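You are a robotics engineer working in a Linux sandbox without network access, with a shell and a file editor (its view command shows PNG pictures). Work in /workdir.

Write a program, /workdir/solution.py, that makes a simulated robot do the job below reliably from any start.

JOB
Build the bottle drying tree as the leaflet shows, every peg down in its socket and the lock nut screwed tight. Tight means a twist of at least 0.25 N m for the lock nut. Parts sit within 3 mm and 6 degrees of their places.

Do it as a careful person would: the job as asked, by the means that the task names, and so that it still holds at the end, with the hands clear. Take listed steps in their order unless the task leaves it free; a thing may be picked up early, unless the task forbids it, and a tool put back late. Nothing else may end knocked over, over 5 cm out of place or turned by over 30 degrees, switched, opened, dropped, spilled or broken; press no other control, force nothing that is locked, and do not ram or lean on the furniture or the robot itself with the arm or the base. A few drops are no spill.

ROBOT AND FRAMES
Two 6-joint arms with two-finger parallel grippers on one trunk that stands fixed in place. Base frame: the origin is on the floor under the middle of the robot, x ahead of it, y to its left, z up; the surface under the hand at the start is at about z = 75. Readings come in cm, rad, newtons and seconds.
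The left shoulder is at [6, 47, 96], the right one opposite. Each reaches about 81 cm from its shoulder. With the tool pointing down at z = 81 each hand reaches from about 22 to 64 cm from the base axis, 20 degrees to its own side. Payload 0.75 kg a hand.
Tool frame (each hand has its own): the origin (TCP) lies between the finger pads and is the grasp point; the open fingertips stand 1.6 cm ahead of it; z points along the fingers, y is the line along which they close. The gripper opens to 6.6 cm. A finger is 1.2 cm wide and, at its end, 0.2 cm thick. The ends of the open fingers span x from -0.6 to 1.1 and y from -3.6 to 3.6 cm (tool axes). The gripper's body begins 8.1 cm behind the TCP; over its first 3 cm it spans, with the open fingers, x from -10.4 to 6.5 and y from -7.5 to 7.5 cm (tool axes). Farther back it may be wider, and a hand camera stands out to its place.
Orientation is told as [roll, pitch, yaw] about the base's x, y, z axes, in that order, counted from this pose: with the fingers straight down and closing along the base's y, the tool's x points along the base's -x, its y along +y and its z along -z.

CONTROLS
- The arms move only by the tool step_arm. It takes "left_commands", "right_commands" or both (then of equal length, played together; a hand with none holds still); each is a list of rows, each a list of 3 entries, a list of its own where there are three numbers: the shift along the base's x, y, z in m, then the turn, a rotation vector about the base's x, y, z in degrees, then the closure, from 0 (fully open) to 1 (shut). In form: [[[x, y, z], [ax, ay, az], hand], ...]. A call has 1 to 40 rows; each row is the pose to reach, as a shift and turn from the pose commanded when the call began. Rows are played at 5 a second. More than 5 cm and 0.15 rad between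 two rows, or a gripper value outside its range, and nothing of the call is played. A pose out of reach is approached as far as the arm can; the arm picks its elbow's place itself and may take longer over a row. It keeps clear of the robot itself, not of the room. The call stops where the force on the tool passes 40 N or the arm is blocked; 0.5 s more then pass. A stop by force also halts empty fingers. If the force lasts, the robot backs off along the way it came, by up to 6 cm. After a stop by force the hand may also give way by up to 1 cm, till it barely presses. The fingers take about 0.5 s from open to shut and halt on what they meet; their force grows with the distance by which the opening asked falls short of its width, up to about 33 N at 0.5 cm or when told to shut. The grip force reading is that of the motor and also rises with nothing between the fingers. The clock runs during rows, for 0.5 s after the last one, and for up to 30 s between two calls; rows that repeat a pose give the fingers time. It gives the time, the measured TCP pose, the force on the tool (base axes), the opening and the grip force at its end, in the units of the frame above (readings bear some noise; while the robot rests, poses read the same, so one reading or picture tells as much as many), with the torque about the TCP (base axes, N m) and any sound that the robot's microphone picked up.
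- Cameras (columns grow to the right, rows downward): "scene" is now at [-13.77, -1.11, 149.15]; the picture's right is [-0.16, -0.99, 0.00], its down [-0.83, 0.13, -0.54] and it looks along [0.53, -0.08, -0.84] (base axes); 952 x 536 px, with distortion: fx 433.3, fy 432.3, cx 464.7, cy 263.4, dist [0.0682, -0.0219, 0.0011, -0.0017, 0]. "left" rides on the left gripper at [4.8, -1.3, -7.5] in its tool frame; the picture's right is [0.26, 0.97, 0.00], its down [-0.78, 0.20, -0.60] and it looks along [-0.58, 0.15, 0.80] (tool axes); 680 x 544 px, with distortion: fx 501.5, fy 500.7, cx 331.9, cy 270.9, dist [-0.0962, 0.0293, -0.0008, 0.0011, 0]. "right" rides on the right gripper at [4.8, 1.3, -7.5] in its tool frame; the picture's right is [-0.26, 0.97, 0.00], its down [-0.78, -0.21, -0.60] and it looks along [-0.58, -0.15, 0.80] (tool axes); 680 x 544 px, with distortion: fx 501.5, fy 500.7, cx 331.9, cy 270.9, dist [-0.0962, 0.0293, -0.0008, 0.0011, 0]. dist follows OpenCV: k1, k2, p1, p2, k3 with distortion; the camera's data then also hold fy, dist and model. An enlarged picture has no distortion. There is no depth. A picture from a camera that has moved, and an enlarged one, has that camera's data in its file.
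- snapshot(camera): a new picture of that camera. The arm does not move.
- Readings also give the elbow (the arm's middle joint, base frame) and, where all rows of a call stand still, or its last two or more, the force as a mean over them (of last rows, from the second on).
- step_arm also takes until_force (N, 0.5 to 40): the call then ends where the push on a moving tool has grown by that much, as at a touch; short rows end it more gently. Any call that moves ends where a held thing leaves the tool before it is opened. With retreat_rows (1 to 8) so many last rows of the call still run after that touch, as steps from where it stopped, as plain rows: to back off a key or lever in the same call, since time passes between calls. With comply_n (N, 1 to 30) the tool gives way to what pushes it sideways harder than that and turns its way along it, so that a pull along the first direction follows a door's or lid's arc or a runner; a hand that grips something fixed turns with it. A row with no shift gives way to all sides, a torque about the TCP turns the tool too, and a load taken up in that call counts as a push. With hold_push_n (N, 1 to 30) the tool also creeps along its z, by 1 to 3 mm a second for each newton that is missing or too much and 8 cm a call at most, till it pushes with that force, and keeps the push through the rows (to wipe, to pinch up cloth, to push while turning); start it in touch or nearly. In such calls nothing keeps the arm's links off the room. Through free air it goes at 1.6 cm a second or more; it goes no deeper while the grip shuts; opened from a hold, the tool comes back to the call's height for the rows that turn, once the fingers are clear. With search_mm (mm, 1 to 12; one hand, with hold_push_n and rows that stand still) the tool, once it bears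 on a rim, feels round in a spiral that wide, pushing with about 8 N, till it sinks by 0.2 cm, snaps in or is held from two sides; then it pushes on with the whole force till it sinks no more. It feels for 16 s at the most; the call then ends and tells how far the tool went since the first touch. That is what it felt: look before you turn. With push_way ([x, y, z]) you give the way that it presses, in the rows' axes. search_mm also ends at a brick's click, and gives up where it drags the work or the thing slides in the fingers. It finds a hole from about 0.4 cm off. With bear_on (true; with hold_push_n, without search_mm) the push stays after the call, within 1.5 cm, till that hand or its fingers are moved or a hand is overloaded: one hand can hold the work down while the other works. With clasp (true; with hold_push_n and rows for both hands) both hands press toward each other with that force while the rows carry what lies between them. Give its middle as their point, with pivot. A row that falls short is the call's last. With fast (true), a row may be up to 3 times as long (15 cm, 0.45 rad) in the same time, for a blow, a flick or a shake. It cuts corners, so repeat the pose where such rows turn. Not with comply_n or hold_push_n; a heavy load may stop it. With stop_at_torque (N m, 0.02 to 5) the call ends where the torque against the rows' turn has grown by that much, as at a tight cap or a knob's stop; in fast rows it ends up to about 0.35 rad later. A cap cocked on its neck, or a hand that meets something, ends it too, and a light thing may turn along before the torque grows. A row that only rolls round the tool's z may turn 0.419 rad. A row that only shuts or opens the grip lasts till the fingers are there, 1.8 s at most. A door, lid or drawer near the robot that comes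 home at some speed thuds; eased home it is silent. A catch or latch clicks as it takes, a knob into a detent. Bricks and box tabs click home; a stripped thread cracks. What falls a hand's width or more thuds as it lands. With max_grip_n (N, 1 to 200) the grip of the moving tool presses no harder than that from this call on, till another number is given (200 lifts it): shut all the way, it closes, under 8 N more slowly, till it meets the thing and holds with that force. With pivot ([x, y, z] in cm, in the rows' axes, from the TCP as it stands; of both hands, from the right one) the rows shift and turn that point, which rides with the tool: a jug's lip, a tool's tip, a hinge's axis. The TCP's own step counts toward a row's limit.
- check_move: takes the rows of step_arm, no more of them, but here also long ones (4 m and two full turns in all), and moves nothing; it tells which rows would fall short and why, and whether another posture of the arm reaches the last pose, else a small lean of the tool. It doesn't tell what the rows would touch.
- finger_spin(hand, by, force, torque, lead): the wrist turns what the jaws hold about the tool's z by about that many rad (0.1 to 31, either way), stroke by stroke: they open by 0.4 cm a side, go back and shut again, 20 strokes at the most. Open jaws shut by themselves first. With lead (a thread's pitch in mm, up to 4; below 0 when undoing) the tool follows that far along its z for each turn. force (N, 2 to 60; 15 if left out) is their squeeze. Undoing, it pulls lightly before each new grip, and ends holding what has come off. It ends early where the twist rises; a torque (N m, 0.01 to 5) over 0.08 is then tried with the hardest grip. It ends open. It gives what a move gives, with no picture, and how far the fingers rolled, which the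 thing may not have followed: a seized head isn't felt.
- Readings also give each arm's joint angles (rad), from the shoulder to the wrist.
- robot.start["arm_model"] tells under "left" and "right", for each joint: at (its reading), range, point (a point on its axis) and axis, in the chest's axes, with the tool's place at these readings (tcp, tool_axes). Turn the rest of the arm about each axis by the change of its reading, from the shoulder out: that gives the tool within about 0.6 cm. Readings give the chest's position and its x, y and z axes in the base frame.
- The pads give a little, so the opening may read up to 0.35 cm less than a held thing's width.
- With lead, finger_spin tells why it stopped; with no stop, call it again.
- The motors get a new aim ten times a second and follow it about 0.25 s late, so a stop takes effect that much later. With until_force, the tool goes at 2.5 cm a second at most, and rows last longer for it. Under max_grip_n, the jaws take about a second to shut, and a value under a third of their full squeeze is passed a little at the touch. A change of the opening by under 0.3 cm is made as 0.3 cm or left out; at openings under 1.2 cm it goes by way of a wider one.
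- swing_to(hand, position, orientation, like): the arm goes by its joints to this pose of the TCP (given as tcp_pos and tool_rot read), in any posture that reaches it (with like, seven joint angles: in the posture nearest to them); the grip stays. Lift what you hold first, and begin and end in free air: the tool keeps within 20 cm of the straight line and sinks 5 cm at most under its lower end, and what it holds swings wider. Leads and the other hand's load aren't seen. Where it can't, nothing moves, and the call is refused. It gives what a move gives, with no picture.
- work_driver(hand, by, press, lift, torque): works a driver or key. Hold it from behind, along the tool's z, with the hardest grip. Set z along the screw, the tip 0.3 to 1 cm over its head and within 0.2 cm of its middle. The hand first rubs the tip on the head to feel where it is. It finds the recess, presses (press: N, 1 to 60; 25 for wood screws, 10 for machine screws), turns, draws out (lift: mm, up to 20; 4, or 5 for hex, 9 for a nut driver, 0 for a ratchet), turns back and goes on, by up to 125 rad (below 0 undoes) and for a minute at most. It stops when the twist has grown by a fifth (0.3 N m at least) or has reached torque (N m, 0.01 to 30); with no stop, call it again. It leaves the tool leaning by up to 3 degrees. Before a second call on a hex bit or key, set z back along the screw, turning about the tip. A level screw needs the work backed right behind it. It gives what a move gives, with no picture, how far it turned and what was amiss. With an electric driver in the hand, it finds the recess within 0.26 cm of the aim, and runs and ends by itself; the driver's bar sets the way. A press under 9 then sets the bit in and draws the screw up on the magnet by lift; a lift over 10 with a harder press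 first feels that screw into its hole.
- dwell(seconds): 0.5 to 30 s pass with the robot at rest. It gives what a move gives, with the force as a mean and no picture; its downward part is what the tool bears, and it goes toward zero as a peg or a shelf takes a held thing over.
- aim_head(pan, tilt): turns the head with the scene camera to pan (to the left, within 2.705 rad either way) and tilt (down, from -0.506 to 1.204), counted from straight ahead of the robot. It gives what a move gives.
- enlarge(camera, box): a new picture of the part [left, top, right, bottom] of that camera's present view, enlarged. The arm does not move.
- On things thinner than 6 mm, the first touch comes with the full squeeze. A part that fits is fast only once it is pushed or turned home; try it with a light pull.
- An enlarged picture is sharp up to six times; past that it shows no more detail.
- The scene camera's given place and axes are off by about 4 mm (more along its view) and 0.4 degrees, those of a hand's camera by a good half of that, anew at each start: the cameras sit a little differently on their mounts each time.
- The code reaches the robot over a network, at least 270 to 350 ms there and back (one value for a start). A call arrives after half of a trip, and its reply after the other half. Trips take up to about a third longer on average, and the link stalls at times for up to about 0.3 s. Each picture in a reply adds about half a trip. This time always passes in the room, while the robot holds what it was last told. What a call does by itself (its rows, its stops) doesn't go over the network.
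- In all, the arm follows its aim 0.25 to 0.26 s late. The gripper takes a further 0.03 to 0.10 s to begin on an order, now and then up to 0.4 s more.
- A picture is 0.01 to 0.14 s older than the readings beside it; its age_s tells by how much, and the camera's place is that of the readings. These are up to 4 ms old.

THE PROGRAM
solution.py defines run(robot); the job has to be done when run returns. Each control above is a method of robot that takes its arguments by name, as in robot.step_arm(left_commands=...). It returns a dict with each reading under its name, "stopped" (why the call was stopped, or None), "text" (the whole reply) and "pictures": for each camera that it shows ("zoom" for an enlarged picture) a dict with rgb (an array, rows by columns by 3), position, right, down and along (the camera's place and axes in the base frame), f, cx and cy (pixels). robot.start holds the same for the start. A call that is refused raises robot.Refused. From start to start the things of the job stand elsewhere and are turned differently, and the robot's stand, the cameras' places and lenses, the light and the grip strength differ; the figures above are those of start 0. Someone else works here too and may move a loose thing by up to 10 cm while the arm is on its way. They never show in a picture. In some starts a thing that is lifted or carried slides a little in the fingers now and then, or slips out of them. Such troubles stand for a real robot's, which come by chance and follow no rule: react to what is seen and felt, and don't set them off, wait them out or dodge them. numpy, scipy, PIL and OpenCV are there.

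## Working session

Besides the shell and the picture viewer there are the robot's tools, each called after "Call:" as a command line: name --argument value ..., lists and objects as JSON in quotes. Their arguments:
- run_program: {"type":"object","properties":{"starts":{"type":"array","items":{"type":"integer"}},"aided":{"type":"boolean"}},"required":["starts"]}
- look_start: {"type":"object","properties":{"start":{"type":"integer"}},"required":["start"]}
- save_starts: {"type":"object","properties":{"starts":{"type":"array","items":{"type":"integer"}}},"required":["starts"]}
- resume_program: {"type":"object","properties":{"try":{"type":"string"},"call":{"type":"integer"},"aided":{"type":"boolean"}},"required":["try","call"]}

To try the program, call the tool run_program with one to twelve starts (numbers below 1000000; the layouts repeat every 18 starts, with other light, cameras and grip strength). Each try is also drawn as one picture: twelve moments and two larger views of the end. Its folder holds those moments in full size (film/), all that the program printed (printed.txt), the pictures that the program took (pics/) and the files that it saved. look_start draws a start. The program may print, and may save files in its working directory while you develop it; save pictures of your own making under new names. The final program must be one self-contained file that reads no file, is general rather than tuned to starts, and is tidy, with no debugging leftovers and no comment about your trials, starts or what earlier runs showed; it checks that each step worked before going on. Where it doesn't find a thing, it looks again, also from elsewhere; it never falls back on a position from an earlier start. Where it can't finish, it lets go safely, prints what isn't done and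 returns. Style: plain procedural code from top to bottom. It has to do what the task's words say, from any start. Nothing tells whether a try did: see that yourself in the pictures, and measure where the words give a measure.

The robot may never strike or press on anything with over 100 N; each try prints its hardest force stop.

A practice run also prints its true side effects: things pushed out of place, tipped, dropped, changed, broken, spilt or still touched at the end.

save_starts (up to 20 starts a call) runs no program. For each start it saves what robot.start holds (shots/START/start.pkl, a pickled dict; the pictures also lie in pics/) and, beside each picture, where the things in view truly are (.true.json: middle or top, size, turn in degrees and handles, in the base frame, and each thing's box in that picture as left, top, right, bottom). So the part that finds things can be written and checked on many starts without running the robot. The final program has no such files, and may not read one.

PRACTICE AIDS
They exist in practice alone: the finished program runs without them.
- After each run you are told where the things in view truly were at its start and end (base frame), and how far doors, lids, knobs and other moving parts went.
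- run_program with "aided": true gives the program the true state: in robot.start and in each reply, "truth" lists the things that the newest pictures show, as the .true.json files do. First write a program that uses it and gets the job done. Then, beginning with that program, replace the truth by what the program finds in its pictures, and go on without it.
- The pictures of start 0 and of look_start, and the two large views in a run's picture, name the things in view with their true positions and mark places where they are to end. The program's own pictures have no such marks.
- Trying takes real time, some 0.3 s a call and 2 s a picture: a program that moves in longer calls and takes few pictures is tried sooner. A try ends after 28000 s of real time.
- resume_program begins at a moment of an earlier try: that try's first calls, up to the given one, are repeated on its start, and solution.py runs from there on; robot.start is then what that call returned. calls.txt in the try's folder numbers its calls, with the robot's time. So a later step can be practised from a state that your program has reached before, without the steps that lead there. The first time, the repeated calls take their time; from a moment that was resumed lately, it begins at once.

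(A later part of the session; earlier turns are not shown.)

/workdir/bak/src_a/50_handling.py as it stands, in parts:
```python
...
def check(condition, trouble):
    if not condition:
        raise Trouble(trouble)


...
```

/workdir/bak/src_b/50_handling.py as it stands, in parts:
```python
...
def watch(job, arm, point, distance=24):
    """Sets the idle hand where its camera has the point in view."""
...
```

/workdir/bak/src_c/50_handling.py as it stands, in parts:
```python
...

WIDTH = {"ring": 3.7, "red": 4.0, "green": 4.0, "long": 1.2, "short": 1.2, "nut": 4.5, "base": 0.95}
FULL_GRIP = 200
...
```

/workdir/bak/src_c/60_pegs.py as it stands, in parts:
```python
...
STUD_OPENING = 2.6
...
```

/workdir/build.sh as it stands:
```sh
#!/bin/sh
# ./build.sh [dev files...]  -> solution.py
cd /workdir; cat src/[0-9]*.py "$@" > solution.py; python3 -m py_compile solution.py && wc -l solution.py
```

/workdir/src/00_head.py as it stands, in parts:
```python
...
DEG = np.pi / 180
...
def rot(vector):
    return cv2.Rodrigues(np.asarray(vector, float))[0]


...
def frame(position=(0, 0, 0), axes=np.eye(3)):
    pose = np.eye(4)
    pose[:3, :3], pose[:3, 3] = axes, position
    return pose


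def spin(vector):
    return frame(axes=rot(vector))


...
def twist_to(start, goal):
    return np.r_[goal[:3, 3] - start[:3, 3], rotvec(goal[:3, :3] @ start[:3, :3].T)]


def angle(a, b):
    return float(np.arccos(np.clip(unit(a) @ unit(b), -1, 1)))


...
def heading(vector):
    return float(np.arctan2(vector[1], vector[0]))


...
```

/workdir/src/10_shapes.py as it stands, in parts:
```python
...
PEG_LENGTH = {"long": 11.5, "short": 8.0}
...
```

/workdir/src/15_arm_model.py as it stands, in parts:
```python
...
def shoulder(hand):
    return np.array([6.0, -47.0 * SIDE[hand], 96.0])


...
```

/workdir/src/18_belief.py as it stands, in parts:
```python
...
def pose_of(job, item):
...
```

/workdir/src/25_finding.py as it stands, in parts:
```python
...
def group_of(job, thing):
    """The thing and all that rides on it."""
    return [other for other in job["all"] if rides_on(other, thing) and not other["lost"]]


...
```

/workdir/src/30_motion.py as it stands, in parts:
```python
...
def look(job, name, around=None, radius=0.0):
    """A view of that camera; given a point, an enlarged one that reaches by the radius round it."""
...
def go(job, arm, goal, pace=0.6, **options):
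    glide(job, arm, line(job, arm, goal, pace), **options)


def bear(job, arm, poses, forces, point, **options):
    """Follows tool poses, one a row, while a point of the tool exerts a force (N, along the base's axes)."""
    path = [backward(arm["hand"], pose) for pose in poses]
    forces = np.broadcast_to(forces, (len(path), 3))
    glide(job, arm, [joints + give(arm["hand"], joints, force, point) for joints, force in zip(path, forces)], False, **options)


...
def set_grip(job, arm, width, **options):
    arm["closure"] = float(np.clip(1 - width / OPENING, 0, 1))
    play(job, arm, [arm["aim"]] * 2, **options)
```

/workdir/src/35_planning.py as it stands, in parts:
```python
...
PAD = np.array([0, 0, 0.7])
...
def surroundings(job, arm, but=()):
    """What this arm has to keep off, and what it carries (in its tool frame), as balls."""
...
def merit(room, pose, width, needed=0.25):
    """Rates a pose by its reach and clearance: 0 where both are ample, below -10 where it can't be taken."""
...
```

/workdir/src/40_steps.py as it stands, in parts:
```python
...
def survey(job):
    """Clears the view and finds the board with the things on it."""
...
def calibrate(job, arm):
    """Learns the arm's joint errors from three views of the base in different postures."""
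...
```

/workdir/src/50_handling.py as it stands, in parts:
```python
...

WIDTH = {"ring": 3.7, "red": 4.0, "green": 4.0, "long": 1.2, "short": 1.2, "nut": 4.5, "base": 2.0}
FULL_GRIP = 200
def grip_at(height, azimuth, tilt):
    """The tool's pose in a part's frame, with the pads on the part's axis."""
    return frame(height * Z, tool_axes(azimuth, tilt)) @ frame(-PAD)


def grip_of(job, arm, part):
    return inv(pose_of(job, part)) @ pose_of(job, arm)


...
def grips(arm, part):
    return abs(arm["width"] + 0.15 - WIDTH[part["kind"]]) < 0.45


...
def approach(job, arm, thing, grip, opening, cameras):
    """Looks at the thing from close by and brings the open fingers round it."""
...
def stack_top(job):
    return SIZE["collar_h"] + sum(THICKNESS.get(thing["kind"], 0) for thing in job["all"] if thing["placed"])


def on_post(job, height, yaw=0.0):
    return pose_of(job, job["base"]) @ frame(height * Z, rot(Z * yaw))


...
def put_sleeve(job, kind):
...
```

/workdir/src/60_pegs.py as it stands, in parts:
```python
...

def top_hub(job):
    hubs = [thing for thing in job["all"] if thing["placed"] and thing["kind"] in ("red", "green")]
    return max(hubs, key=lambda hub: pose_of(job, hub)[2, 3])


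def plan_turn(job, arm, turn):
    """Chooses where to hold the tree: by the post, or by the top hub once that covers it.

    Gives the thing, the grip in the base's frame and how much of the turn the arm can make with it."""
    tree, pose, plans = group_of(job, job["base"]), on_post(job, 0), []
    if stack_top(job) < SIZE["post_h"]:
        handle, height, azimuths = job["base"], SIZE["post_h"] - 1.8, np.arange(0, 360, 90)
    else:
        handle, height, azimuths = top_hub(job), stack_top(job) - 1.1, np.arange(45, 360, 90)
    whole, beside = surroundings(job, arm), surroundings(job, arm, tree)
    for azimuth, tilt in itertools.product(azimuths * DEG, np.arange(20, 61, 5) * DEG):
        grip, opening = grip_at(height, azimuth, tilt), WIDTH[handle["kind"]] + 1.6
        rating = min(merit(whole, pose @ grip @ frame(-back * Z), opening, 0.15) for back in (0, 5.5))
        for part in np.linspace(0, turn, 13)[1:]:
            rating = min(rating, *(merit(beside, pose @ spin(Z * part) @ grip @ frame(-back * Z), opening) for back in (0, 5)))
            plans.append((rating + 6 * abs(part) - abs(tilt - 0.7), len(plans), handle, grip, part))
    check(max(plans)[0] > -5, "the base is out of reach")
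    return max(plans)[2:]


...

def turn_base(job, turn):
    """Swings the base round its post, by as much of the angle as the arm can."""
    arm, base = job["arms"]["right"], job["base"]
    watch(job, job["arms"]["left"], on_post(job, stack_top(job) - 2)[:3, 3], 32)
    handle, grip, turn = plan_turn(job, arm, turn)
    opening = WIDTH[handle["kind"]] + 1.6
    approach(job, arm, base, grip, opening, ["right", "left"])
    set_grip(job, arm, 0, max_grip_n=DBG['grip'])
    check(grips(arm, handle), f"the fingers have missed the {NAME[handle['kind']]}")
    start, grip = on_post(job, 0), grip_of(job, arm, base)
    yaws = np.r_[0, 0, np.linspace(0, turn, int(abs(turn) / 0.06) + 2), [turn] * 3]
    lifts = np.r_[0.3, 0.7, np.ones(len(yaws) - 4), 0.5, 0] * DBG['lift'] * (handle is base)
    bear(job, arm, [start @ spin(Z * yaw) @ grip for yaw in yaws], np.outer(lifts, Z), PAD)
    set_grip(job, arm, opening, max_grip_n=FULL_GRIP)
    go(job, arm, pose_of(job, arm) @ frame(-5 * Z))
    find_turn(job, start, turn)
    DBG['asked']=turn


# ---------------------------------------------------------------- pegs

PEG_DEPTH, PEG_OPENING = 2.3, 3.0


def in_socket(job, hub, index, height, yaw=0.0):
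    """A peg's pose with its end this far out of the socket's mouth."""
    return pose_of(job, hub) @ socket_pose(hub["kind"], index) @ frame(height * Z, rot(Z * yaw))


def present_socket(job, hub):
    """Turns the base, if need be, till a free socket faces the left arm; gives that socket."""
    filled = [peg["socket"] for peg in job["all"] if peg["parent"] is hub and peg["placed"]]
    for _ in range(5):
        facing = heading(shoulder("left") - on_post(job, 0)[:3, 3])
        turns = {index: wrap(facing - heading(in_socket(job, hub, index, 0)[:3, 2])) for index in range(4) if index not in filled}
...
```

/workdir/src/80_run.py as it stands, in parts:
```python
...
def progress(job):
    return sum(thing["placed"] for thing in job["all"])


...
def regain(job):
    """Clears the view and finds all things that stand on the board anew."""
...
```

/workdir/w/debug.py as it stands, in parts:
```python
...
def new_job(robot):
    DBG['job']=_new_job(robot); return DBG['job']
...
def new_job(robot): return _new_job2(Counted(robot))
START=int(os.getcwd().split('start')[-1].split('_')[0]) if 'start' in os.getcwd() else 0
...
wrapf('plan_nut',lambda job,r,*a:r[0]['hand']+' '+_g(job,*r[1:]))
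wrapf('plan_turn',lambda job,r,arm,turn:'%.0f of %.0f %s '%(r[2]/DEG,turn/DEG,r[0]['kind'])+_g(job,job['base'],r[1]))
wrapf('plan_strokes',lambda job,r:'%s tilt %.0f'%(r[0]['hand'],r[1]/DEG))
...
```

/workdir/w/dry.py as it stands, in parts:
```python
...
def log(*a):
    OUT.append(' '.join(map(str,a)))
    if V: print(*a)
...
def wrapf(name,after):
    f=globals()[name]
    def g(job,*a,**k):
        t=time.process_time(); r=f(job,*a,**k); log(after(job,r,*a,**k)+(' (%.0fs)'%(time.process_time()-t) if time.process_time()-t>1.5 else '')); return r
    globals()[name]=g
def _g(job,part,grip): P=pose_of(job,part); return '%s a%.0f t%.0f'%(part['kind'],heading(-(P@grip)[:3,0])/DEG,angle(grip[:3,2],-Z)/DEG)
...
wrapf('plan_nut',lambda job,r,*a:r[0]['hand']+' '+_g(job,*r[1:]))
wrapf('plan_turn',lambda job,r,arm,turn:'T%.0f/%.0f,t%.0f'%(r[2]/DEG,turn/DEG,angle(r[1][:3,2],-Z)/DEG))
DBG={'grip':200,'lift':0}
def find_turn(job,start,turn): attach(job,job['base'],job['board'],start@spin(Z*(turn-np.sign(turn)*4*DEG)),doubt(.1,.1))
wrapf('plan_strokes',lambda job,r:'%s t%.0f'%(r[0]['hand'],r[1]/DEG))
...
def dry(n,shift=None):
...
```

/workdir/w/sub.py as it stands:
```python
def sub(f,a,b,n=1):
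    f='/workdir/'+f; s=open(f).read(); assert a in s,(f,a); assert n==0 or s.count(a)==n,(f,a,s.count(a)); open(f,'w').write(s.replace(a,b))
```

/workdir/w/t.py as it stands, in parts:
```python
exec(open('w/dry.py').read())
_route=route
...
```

```bash
cd /workdir; for s in 0 2 3 9 12 13; do echo "== $s"; grep -E "TRIAL|TROUBLE|SLIP_ON|REPLY" runs/022_start$s/log.txt | cut -c1-170; done
```

```text
== 0
[  119   181] SLIP_ON True cpu 0.1
[  177   279] SLIP_ON True cpu 0.0
[  219   357] TRIAL level 8.6 grip 200 lift 0 asked 45 got 41.9 moved [ 0.13 -0.22]
[  243   399] TRIAL level 8.6 grip 200 lift 0 asked -45 got -40.7 moved [-0.06  0.03]
[  273   455] TRIAL level 8.6 grip 200 lift 4 asked 45 got 43.0 moved [ 0.13 -0.07]
[  299   508] TRIAL level 8.6 grip 200 lift 7 asked -45 got -43.2 moved [-0.19  0.15]
[  327   562] TRIAL level 8.6 grip 20 lift 7 asked 45 got 43.0 moved [ 0.08 -0.05]
[  355   600] TRIAL level 8.6 grip 20 lift 0 asked -45 got -13.5 moved [-0.31 -0.21]
[  416   678] SLIP_ON True cpu 0.1
[  473   768] SLIP_ON True cpu 0.1
[  529   876] SLIP_ON True cpu 0.0
[  590   969] SLIP_ON True cpu 0.1
[  631  1061] TRIAL level 21.799999999999997 grip 200 lift 0 asked -45 got -25.3 moved [-0.   -0.12]
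[  659  1114] TRIAL level 21.799999999999997 grip 200 lift 0 asked 45 got 24.6 moved [ 0.13 -0.22]
[  691  1178] TRIAL level 21.799999999999997 grip 24 lift 0 asked -45 got -3.5 moved [0.02 0.03]
[  724  1252] TRIAL trouble the base is not seen after its turn
[  926  1633] TRIAL trouble the base is not where it was
== 2
[  126   195] SLIP_ON True cpu 0.1
[  186   294] SLIP_ON True cpu 0.1
[  227   365] TRIAL level 8.6 grip 200 lift 0 asked 4 got 0.5 moved [0.01 0.03]
[  251   412] TRIAL level 8.6 grip 200 lift 0 asked -45 got -38.2 moved [-0.   0.1]
[  276   462] TRIAL level 8.6 grip 200 lift 4 asked 37 got 33.6 moved [ 0.14 -0.07]
[  304   521] TRIAL level 8.6 grip 200 lift 7 asked -45 got -41.9 moved [0.06 0.15]
[  329   569] TRIAL level 8.6 grip 20 lift 7 asked 41 got 38.8 moved [ 0.01 -0.21]
[  357   611] TRIAL level 8.6 grip 20 lift 0 asked -45 got -7.8 moved [-0.27 -0.47]
[  414   701] SLIP_ON True cpu 0.1
[  468   783] SLIP_ON True cpu 0.0
[  528   901] SLIP_ON True cpu 0.1
[  585   989] SLIP_ON True cpu 0.1
[  621  1068] TRIAL level 21.799999999999997 grip 200 lift 0 asked -37 got -15.9 moved [-0.28  0.31]
[  650  1125] TRIAL level 21.799999999999997 grip 200 lift 0 asked 45 got 22.0 moved [ 0.31 -0.12]
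[  682  1180]   REPLY stopped in row 8 (right hand): the force on the tool passed its limit at 40 N (the readings are from after the stop); the commanded pose is now the 
[  685  1180] TRIAL trouble the right arm was stopped: stopped in row 8 (right hand): the force on the tool passed its limit at 40 N (the readings are from after the stop
[  692  1201]   REPLY stopped in row 7 (right hand): the force on the tool passed its limit at 40 N (the readings are from after the stop); the commanded pose is now the 
== 3
[  125   173] SLIP_ON True cpu 0.1
[  187   273] SLIP_ON True cpu 0.1
[  233   351] TRIAL level 8.6 grip 200 lift 0 asked 45 got 6.0 moved [-0.44 -0.33]
[  260   402] TRIAL level 8.6 grip 200 lift 0 asked -45 got -7.2 moved [-0.31 -0.53]
[  287   451] TRIAL level 8.6 grip 200 lift 4 asked 45 got 37.9 moved [ 0.04 -0.23]
[  312   504] TRIAL level 8.6 grip 200 lift 7 asked -45 got -37.1 moved [-0.05  0.03]
[  341   546] TRIAL level 8.6 grip 20 lift 7 asked 45 got 43.3 moved [ 0.04 -0.22]
[  368   585] TRIAL level 8.6 grip 20 lift 0 asked -45 got -5.9 moved [-0.15 -0.77]
[  415   653] SLIP_ON True cpu 0.0
[  467   729] SLIP_ON True cpu 0.0
[  537   851] SLIP_ON True cpu 0.1
[  591   932] SLIP_ON True cpu 0.0
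[  635  1021] TRIAL level 21.799999999999997 grip 200 lift 0 asked -45 got -0.3 moved [ 0.02 -0.01]
[  666  1074] TRIAL level 21.799999999999997 grip 200 lift 0 asked 45 got 24.4 moved [ 0.37 -0.57]
[  697  1126] TRIAL level 21.799999999999997 grip 24 lift 0 asked -45 got -1.9 moved [ 0.02 -0.01]
[  735  1199] TRIAL level 21.799999999999997 grip 18 lift 0 asked 45 got 0.1 moved [0.01 0.01]
[  766  1255] TRIAL level 21.799999999999997 grip 13 lift 0 asked -45 got -1.2 moved [ 0.02 -0.01]
== 9
[  117   184] SLIP_ON True cpu 0.1
[  180   292] SLIP_ON True cpu 0.1
[  225   372] TRIAL level 8.6 grip 200 lift 0 asked 37 got 31.0 moved [-0.01 -0.01]
[  252   423] TRIAL level 8.6 grip 200 lift 0 asked -30 got -27.0 moved [-0.07  0.24]
[  284   483] TRIAL level 8.6 grip 200 lift 4 asked 45 got 41.4 moved [ 0.38 -0.25]
[  311   540] TRIAL level 8.6 grip 200 lift 7 asked -45 got -44.1 moved [-0.05  0.14]
[  342   589] TRIAL level 8.6 grip 20 lift 7 asked 45 got 41.1 moved [ 0.11 -0.13]
[  368   627] TRIAL level 8.6 grip 20 lift 0 asked -41 got -5.4 moved [-0.42 -0.3 ]
[  427   714] SLIP_ON True cpu 0.1
[  488   813] SLIP_ON True cpu 0.1
[  548   918] SLIP_ON True cpu 0.1
[  605  1019] SLIP_ON True cpu 0.1
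[  647  1106] TRIAL level 21.799999999999997 grip 200 lift 0 asked -45 got -24.8 moved [-0.15  0.23]
[  677  1163] TRIAL level 21.799999999999997 grip 200 lift 0 asked 45 got 21.7 moved [ 0.44 -0.5 ]
[  712  1229] TRIAL level 21.799999999999997 grip 24 lift 0 asked -45 got -0.9 moved [0.02 0.02]
[  748  1285] TRIAL level 21.799999999999997 grip 18 lift 0 asked 45 got 3.0 moved [-0.33 -0.04]
[  784  1370] TRIAL trouble the base is not seen after its turn
== 12
[  132   203] SLIP_ON True cpu 0.1
[  188   296] SLIP_ON True cpu 0.1
[  229   373] TRIAL level 8.6 grip 200 lift 0 asked 30 got 23.7 moved [-0.05 -0.15]
[  256   425] TRIAL level 8.6 grip 200 lift 0 asked -19 got -15.5 moved [-0.14  0.3 ]
[  284   482] TRIAL level 8.6 grip 200 lift 4 asked 45 got 40.2 moved [-0.04 -0.11]
[  314   546] TRIAL level 8.6 grip 200 lift 7 asked -45 got -42.9 moved [-0.16  0.  ]
[  347   594] TRIAL level 8.6 grip 20 lift 7 asked 45 got 42.6 moved [ 0.03 -0.08]
[  375   638] TRIAL level 8.6 grip 20 lift 0 asked -45 got -4.6 moved [-0.36 -0.46]
[  435   728] SLIP_ON False cpu 0.1
[  456   773] SLIP_ON True cpu 0.0
[  513   881] SLIP_ON True cpu 0.1
[  581   997] SLIP_ON True cpu 0.1
[  637  1096] SLIP_ON True cpu 0.1
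[  678  1176] TRIAL level 21.799999999999997 grip 200 lift 0 asked -45 got -24.7 moved [-0.25  0.15]
[  703  1226] TRIAL level 21.799999999999997 grip 200 lift 0 asked 34 got 10.6 moved [ 0.29 -0.1 ]
[  731  1279] TRIAL level 21.799999999999997 grip 24 lift 0 asked -45 got -0.6 moved [ 0.01 -0.  ]
[  757  1328] TRIAL level 21.799999999999997 grip 18 lift 0 asked 22 got 0.7 moved [-0.01  0.  ]
[  792  1400] TRIAL level 21.799999999999997 grip 13 lift 0 asked -45 got -0.8 moved [0.02 0.02]
== 13
[  117   168] SLIP_ON True cpu 0.1
[  173   265] SLIP_ON True cpu 0.1
[  216   339] TRIAL level 8.6 grip 200 lift 0 asked 30 got 25.2 moved [ 0.34 -0.05]
[  243   387] TRIAL level 8.6 grip 200 lift 0 asked -45 got -39.8 moved [0.02 0.06]
[  270   435] TRIAL level 8.6 grip 200 lift 4 asked 45 got 43.3 moved [ 0.23 -0.24]
[  295   488] TRIAL level 8.6 grip 200 lift 7 asked -45 got -39.9 moved [0.14 0.32]
[  320   534] TRIAL level 8.6 grip 20 lift 7 asked 41 got 37.9 moved [ 0.1  -0.03]
[  348   572] TRIAL level 8.6 grip 20 lift 0 asked -45 got -6.1 moved [-0.14 -0.73]
[  395   635] SLIP_ON False cpu 0.0
[  413   675] SLIP_ON True cpu 0.0
[  437   710] TROUBLE the green hub is not where it was
[  504   811] SLIP_ON True cpu 0.1
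[  564   907] SLIP_ON True cpu 0.1
[  625  1010] SLIP_ON True cpu 0.1
[  669  1109] TRIAL trouble the base is not seen after its turn
[  711  1187] TRIAL trouble the base is not where it was
[  746  1256] TRIAL trouble the base is not where it was
[  779  1325] TRIAL trouble the base is not where it was
[  813  1391] TRIAL trouble the base is not where it was
```

```bash
cd /workdir
cp src/60_pegs.py bak/60_post.py
python3 - <<'E'
import sys; sys.path.insert(0,'w')
from sub import sub
s=open('src/60_pegs.py').read()
a=s.index('def plan_turn(job'); b=s.index('def find_turn')
s=s[:a]+'''def plan_turn(job, arm, turn):
    """The grip on the stud from which the hand can swing the base round by that angle; None if there is none."""
    tree, pose, plans = group_of(job, job["base"]), on_post(job, 0), []
    pegs_only = surroundings(job, arm, [thing for thing in tree if thing["kind"] not in PEG_LENGTH])
    beside = surroundings(job, arm, tree)
    toward = heading(pose[:3, 3] - shoulder(arm["hand"])) - heading(pose[:3, 0])
    for tilt, aside in itertools.product(np.arange(20, 66, 5) * DEG, np.arange(-20, 21, 10) * DEG):
        grip = grip_at(STUD_GRIP + 0.9 * np.cos(tilt) + 0.6 * np.sin(tilt), toward + aside - turn / 2, tilt)
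        rating = min(merit(room, pose @ spin(Z * yaw) @ grip @ frame(-back * Z), STUD_OPENING, 0.4)
                     for room, yaw in ((pegs_only, 0), (beside, turn / 2 - aside), (beside, turn)) for back in (0, 5.5))
        plans.append((rating - abs(tilt - 0.6) - abs(aside), len(plans), grip))
    return max(plans)[2] if max(plans)[0] > (-2 if abs(turn) > 50 * DEG else -10) else None


'''+s[b:]
a=s.index('def turn_base(job'); b=s.index('# ---------------------------------------------------------------- pegs')
s=s[:a]+'''def turn_base(job, turn):
    """Takes the base by its stud, lifts it a little and turns it, by as much of the angle as the arm can."""
    arm, base = job["arms"]["right"], job["base"]
    watch(job, job["arms"]["left"], on_post(job, stack_top(job) - 2)[:3, 3], 32)
    while (grip := plan_turn(job, arm, turn)) is None:
        turn /= 2
        check(abs(turn) > 10 * DEG, "the base is out of reach")
    approach(job, arm, base, grip, STUD_OPENING, ["right", "left"])
    set_grip(job, arm, 0)
    check(grips(arm, base), "the fingers have missed the stud")
    start, grip = on_post(job, 0), grip_of(job, arm, base)
    if DBG['ramp']:
        for f in range(2,19,2):
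            bear(job, arm, [start @ frame(0.1*Z) @ grip]*2, f*Z, PAD); log('RAMP',f,(pose_of(job,arm)-start@grip)[:3,3],job['reply']['right_force'],arm['width'])
            if (pose_of(job,arm)-start@grip)[2,3]>1: break
        look(job,'left'); look(job,'scene',on_post(job,2)[:3,3],13)
        for h in (0.8,0.6,0.4,0.2,0):
            bear(job, arm, [start @ frame(h*Z) @ grip]*2, 5*Z, PAD); log('RAMP down',h,(pose_of(job,arm)-start@grip)[:3,3],job['reply']['right_force'])
        bear(job, arm, [start @ grip]*2, 0*Z, PAD); set_grip(job, arm, STUD_OPENING)
        for f in range(2,11,2):
            bear(job, arm, [start @ frame(0.1*Z) @ grip]*2, f*Z, PAD); log('RAMP free',f,(pose_of(job,arm)-start@grip)[:3,3],job['reply']['right_force'],arm['width'])
        DBG['asked']=turn=0.01
    else:
        yaws = np.r_[0, 0, 0, 0, np.linspace(0, turn, int(abs(turn) / 0.06) + 2), [turn] * 5]
        lifts = np.r_[0.25, 0.5, 0.75, np.ones(len(yaws) - 7), 0.7, 0.4, 0.1, -0.1]
        poses = [start @ frame(DBG['up'] * lift * Z, rot(Z * yaw)) @ grip for yaw, lift in zip(yaws, lifts)]
        bear(job, arm, poses, np.outer(DBG['lift'] * lifts, Z), PAD)
        set_grip(job, arm, STUD_OPENING)
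    go(job, arm, pose_of(job, arm) @ frame(-5 * Z))
    find_turn(job, start, turn)
    DBG['asked']=turn


'''+s[b:]
s=s.replace('def top_hub','STUD_OPENING, STUD_GRIP = 2.6, 21.95\n\n\ndef top_hub')
open('src/60_pegs.py','w').write(s)
sub('src/50_handling.py','"base": 2.0}','"base": 0.95}')
sub('w/debug.py',"""wrapf('plan_turn',lambda job,r,arm,turn:'%.0f of %.0f %s '%(r[2]/DEG,turn/DEG,r[0]['kind'])+_g(job,job['base'],r[1]))""","""wrapf('plan_turn',lambda job,r,arm,turn:'%.0f '%(turn/DEG)+('none' if r is None else _g(job,job['base'],r)))""")
sub('w/dry.py',"""wrapf('plan_turn',lambda job,r,arm,turn:'T%.0f/%.0f,t%.0f'%(r[2]/DEG,turn/DEG,angle(r[1][:3,2],-Z)/DEG))
DBG={'grip':200,'lift':0}""","""wrapf('plan_turn',lambda job,r,arm,turn:'T%.0f'%(turn/DEG)+('none' if r is None else '/%.0f'%(angle(r[:3,2],-Z)/DEG)))
DBG={'ramp':0,'lift':0,'up':0.3}""")
E
cat > w/e13.py <<'E'
def trial(job,sign,up,lift):
    DBG['up'],DBG['lift'],DBG['ramp']=up,lift,lift==0; a=on_post(job,0)
    try: turn_base(job,sign*60*DEG)
    except Trouble as e:
        log('TRIAL trouble',e); regain(job); return
    d=twist_to(a,on_post(job,0)); log('TRIAL','level %.1f'%stack_top(job),'up',up,'lift',lift,'asked %.0f got %.1f'%(DBG['asked']/DEG,d[5]/DEG),'moved',d[:2])
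def run(robot):
    job=new_job(robot)
    def step(kind):
        for _ in range(3):
            n=progress(job)
            try: return put_sleeve(job,kind)
            except Trouble as e:
                log('TROUBLE',e); regain(job)
                if progress(job)>n: return
    survey(job)
    for arm in job['arms'].values(): calibrate(job,arm)
    step('ring'); step('red')
    for sign,up,lift in ((1,0,0),(1,0.4,6),(-1,0.4,9),(1,0.4,12)): trial(job,sign,up,lift)
    if START in (3,9):
        for k in ('ring','green','ring','red'): step(k)
        for sign,up,lift in ((1,0,0),(-1,0.4,9),(1,0.4,13)): trial(job,sign,up,lift)
E
./build.sh w/debug.py w/e13.py
```

```text
1982 solution.py
```

Call:
run_program --starts '[2,3,9,13]'

```text
start 2: the program ran to its end; ended at 341 s after 162 calls; force stops 1, the hardest at 40 N; side effects: none; picture: runs/023_start2/film.png
truly, at the start (base frame, cm): spacer ring middle [52.2, -29.7, 77.2], turned 97.0 degrees; peg hub middle [71.0, -41.2, 78.5], turned -6.0 degrees; long peg middle [59.0, 29.2, 81.9], turned -90.0 degrees; long peg middle [59.0, 24.8, 81.9], turned -90.0 degrees; long peg middle [59.0, 20.4, 81.9], turned -90.0 degrees; long peg middle [59.0, 16.0, 81.9], turned -90.0 degrees; spacer ring middle [59.5, -21.8, 77.2], turned 98.0 degrees; peg hub middle [58.0, -46.8, 77.3], turned -5.0 degrees; long peg middle [64.5, 29.2, 81.9], turned -90.0 degrees; long peg middle [64.5, 24.8, 81.9], turned -90.0 degrees; long peg middle [64.5, 20.4, 81.9], turned -90.0 degrees; long peg middle [64.5, 16.0, 81.9], turned -90.0 degrees; spacer ring middle [60.6, -33.1, 77.2], turned -1.0 degrees; peg hub middle [43.5, -42.2, 78.5], turned 48.0 degrees; short peg middle [49.5, 29.2, 80.2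], turned -90.0 degrees; short peg middle [49.5, 24.8, 80.2], turned -90.0 degrees
truly, at the end (base frame, cm): spacer ring middle [57.1, -5.3, 79.2], turned 68.0 degrees; peg hub middle [71.0, -41.2, 78.5], turned -6.0 degrees; long peg middle [59.0, 29.2, 81.9], turned -90.0 degrees; long peg middle [59.0, 24.8, 81.9], turned -90.0 degrees; long peg middle [59.0, 20.4, 81.9], turned -90.0 degrees; long peg middle [59.0, 16.0, 81.9], turned -90.0 degrees; spacer ring middle [59.5, -21.8, 77.2], turned 98.0 degrees; peg hub middle [58.0, -46.8, 77.3], turned -5.0 degrees; long peg middle [64.5, 29.2, 81.9], turned -90.0 degrees; long peg middle [64.5, 24.8, 81.9], turned -90.0 degrees; long peg middle [64.5, 20.4, 81.9], turned -90.0 degrees; long peg middle [64.5, 16.0, 81.9], turned -90.0 degrees; spacer ring middle [60.6, -33.1, 77.2], turned -1.0 degrees; peg hub middle [57.1, -5.2, 82.5], turned -22.0 degrees; short peg middle [49.5, 29.2, 80.2], turned -90.0 degrees; short peg middle [49.5, 24.8, 80.2], turned -90.0 degrees

start 3: the program ran to its end; ended at 755 s after 363 calls; force stops 0; side effects: none; picture: runs/023_start3/film.png
truly, at the start (base frame, cm): spacer ring middle [41.0, -33.5, 77.2], turned 178.0 degrees; peg hub middle [54.0, -34.8, 78.5], turned -90.0 degrees; long peg middle [49.0, 19.2, 81.9], turned -90.0 degrees; long peg middle [49.0, 14.8, 81.9], turned -90.0 degrees; long peg middle [49.0, 10.4, 81.9], turned -90.0 degrees; long peg middle [49.0, 6.0, 81.9], turned -90.0 degrees; spacer ring middle [29.9, -32.8, 77.2], turned -101.0 degrees; peg hub middle [61.6, -49.4, 78.5], turned 75.0 degrees; long peg middle [54.5, 19.2, 81.9], turned -90.0 degrees; long peg middle [54.5, 14.8, 81.9], turned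 -90.0 degrees; long peg middle [54.5, 10.4, 81.9], turned -90.0 degrees; long peg middle [54.5, 6.0, 81.9], turned -90.0 degrees; spacer ring middle [31.5, -25.7, 77.2], turned 111.0 degrees; peg hub middle [36.9, -46.7, 78.5], turned -112.0 degrees; short peg middle [39.5, 19.2, 80.2], turned -90.0 degrees; short peg middle [39.5, 14.8, 80.2], turned -90.0 degrees
truly, at the end (base frame, cm): spacer ring middle [47.3, -15.4, 79.2], turned -37.0 degrees; peg hub middle [47.2, -15.4, 82.5], turned 53.0 degrees; long peg middle [49.0, 19.2, 81.9], turned -90.0 degrees; long peg middle [49.0, 14.8, 81.9], turned -90.0 degrees; long peg middle [49.0, 10.4, 81.9], turned -90.0 degrees; long peg middle [49.0, 6.0, 81.9], turned -90.0 degrees; spacer ring middle [47.2, -15.4, 92.4], turned 53.0 degrees; peg hub middle [47.2, -15.4, 89.1], turned 53.0 degrees; long peg middle [54.5, 19.2, 81.9], turned -90.0 degrees; long peg middle [54.5, 14.8, 81.9], turned -90.0 degrees; long peg middle [54.5, 10.4, 81.9], turned -90.0 degrees; long peg middle [54.5, 6.0, 81.9], turned -90.0 degrees; spacer ring middle [47.2, -15.5, 85.8], turned -36.0 degrees; peg hub middle [47.2, -15.4, 95.7], turned 53.0 degrees; short peg middle [39.5, 19.2, 80.2], turned -90.0 degrees; short peg middle [39.5, 14.8, 80.2], turned -90.0 degrees

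start 9: the program ran to its end; ended at 807 s after 401 calls; force stops 2, the hardest at 40 N; side effects: none; picture: runs/023_start9/film.png
truly, at the start (base frame, cm): spacer ring middle [44.3, -21.9, 77.2], turned -54.0 degrees; peg hub middle [54.0, -19.8, 78.5], turned -90.0 degrees; long peg middle [49.0, 34.2, 81.9], turned -90.0 degrees; long peg middle [49.0, 29.8, 81.9], turned -90.0 degrees; long peg middle [49.0, 25.4, 81.9], turned -90.0 degrees; long peg middle [49.0, 21.0, 81.9], turned -90.0 degrees; spacer ring middle [44.3, -31.9, 77.2], turned 25.0 degrees; peg hub middle [55.2, -35.1, 78.5], turned 6.0 degrees; long peg middle [54.5, 34.2, 81.9], turned -90.0 degrees; long peg middle [54.5, 29.8, 81.9], turned -90.0 degrees; long peg middle [54.5, 25.4, 81.9], turned -90.0 degrees; long peg middle [54.5, 21.0, 81.9], turned -90.0 degrees; spacer ring middle [30.6, -16.6, 77.2], turned 95.0 degrees; peg hub middle [32.1, -29.9, 78.5], turned 165.0 degrees; short peg middle [39.5, 34.2, 80.2], turned -90.0 degrees; short peg middle [39.5, 29.8, 80.2], turned -90.0 degrees
truly, at the end (base frame, cm): spacer ring middle [47.1, 0.4, 85.8], turned -28.0 degrees; peg hub middle [47.1, 0.3, 95.7], turned -30.0 degrees; long peg middle [49.0, 34.2, 81.9], turned -90.0 degrees; long peg middle [49.0, 29.8, 81.9], turned -90.0 degrees; long peg middle [49.0, 25.4, 81.9], turned -90.0 degrees; long peg middle [49.0, 21.0, 81.9], turned -90.0 degrees; spacer ring middle [47.1, 0.4, 79.2], turned 60.0 degrees; peg hub middle [47.1, 0.4, 89.1], turned -29.0 degrees; long peg middle [54.5, 34.2, 81.9], turned -90.0 degrees; long peg middle [54.5, 29.8, 81.9], turned -90.0 degrees; long peg middle [54.5, 25.4, 81.9], turned -90.0 degrees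; long peg middle [54.5, 21.0, 81.9], turned -90.0 degrees; spacer ring middle [47.1, 0.4, 92.4], turned 151.0 degrees; peg hub middle [47.1, 0.4, 82.5], turned 152.0 degrees; short peg middle [39.5, 34.2, 80.2], turned -90.0 degrees; short peg middle [39.5, 29.8, 80.2], turned -90.0 degrees

start 13: the program ran to its end; ended at 443 s after 204 calls; force stops 0; side effects: none; picture: runs/023_start13/film.png
truly, at the start (base frame, cm): spacer ring middle [45.1, -28.8, 77.2], turned 0.0 degrees; peg hub middle [54.0, -24.8, 78.5], turned -90.0 degrees; long peg middle [49.0, 29.2, 81.9], turned -90.0 degrees; long peg middle [49.0, 24.8, 81.9], turned -90.0 degrees; long peg middle [49.0, 20.4, 81.9], turned -90.0 degrees; long peg middle [49.0, 16.0, 81.9], turned -90.0 degrees; spacer ring middle [29.8, -30.3, 77.2], turned 45.0 degrees; peg hub middle [47.1, -45.7, 77.7], turned 148.0 degrees; long peg middle [54.5, 29.2, 81.9], turned -90.0 degrees; long peg middle [54.5, 24.8, 81.9], turned -90.0 degrees; long peg middle [54.5, 20.4, 81.9], turned -90.0 degrees; long peg middle [54.5, 16.0, 81.9], turned -90.0 degrees; spacer ring middle [38.4, -30.7, 77.2], turned -100.0 degrees; peg hub middle [33.5, -40.2, 78.5], turned 107.0 degrees; short peg middle [39.5, 29.2, 80.2], turned -90.0 degrees; short peg middle [39.5, 24.8, 80.2], turned -90.0 degrees
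truly, at the end (base frame, cm): spacer ring middle [47.4, -5.6, 79.2], turned -63.0 degrees; peg hub middle [47.4, -5.6, 82.5], turned 27.0 degrees; long peg middle [49.0, 29.2, 81.9], turned -90.0 degrees; long peg middle [49.0, 24.8, 81.9], turned -90.0 degrees; long peg middle [49.0, 20.4, 81.9], turned -90.0 degrees; long peg middle [49.0, 16.0, 81.9], turned -90.0 degrees; spacer ring middle [29.8, -30.3, 77.2], turned 45.0 degrees; peg hub middle [47.8, -46.4, 77.7], turned 139.0 degrees; long peg middle [54.5, 29.2, 81.9], turned -90.0 degrees; long peg middle [54.5, 24.8, 81.9], turned -90.0 degrees; long peg middle [54.5, 20.4, 81.9], turned -90.0 degrees; long peg middle [54.5, 16.0, 81.9], turned -90.0 degrees; spacer ring middle [38.4, -30.7, 77.2], turned -100.0 degrees; peg hub middle [33.5, -40.2, 78.5], turned 107.0 degrees; short peg middle [39.5, 29.2, 80.2], turned -90.0 degrees; short peg middle [39.5, 24.8, 80.2], turned -90.0 degrees
```

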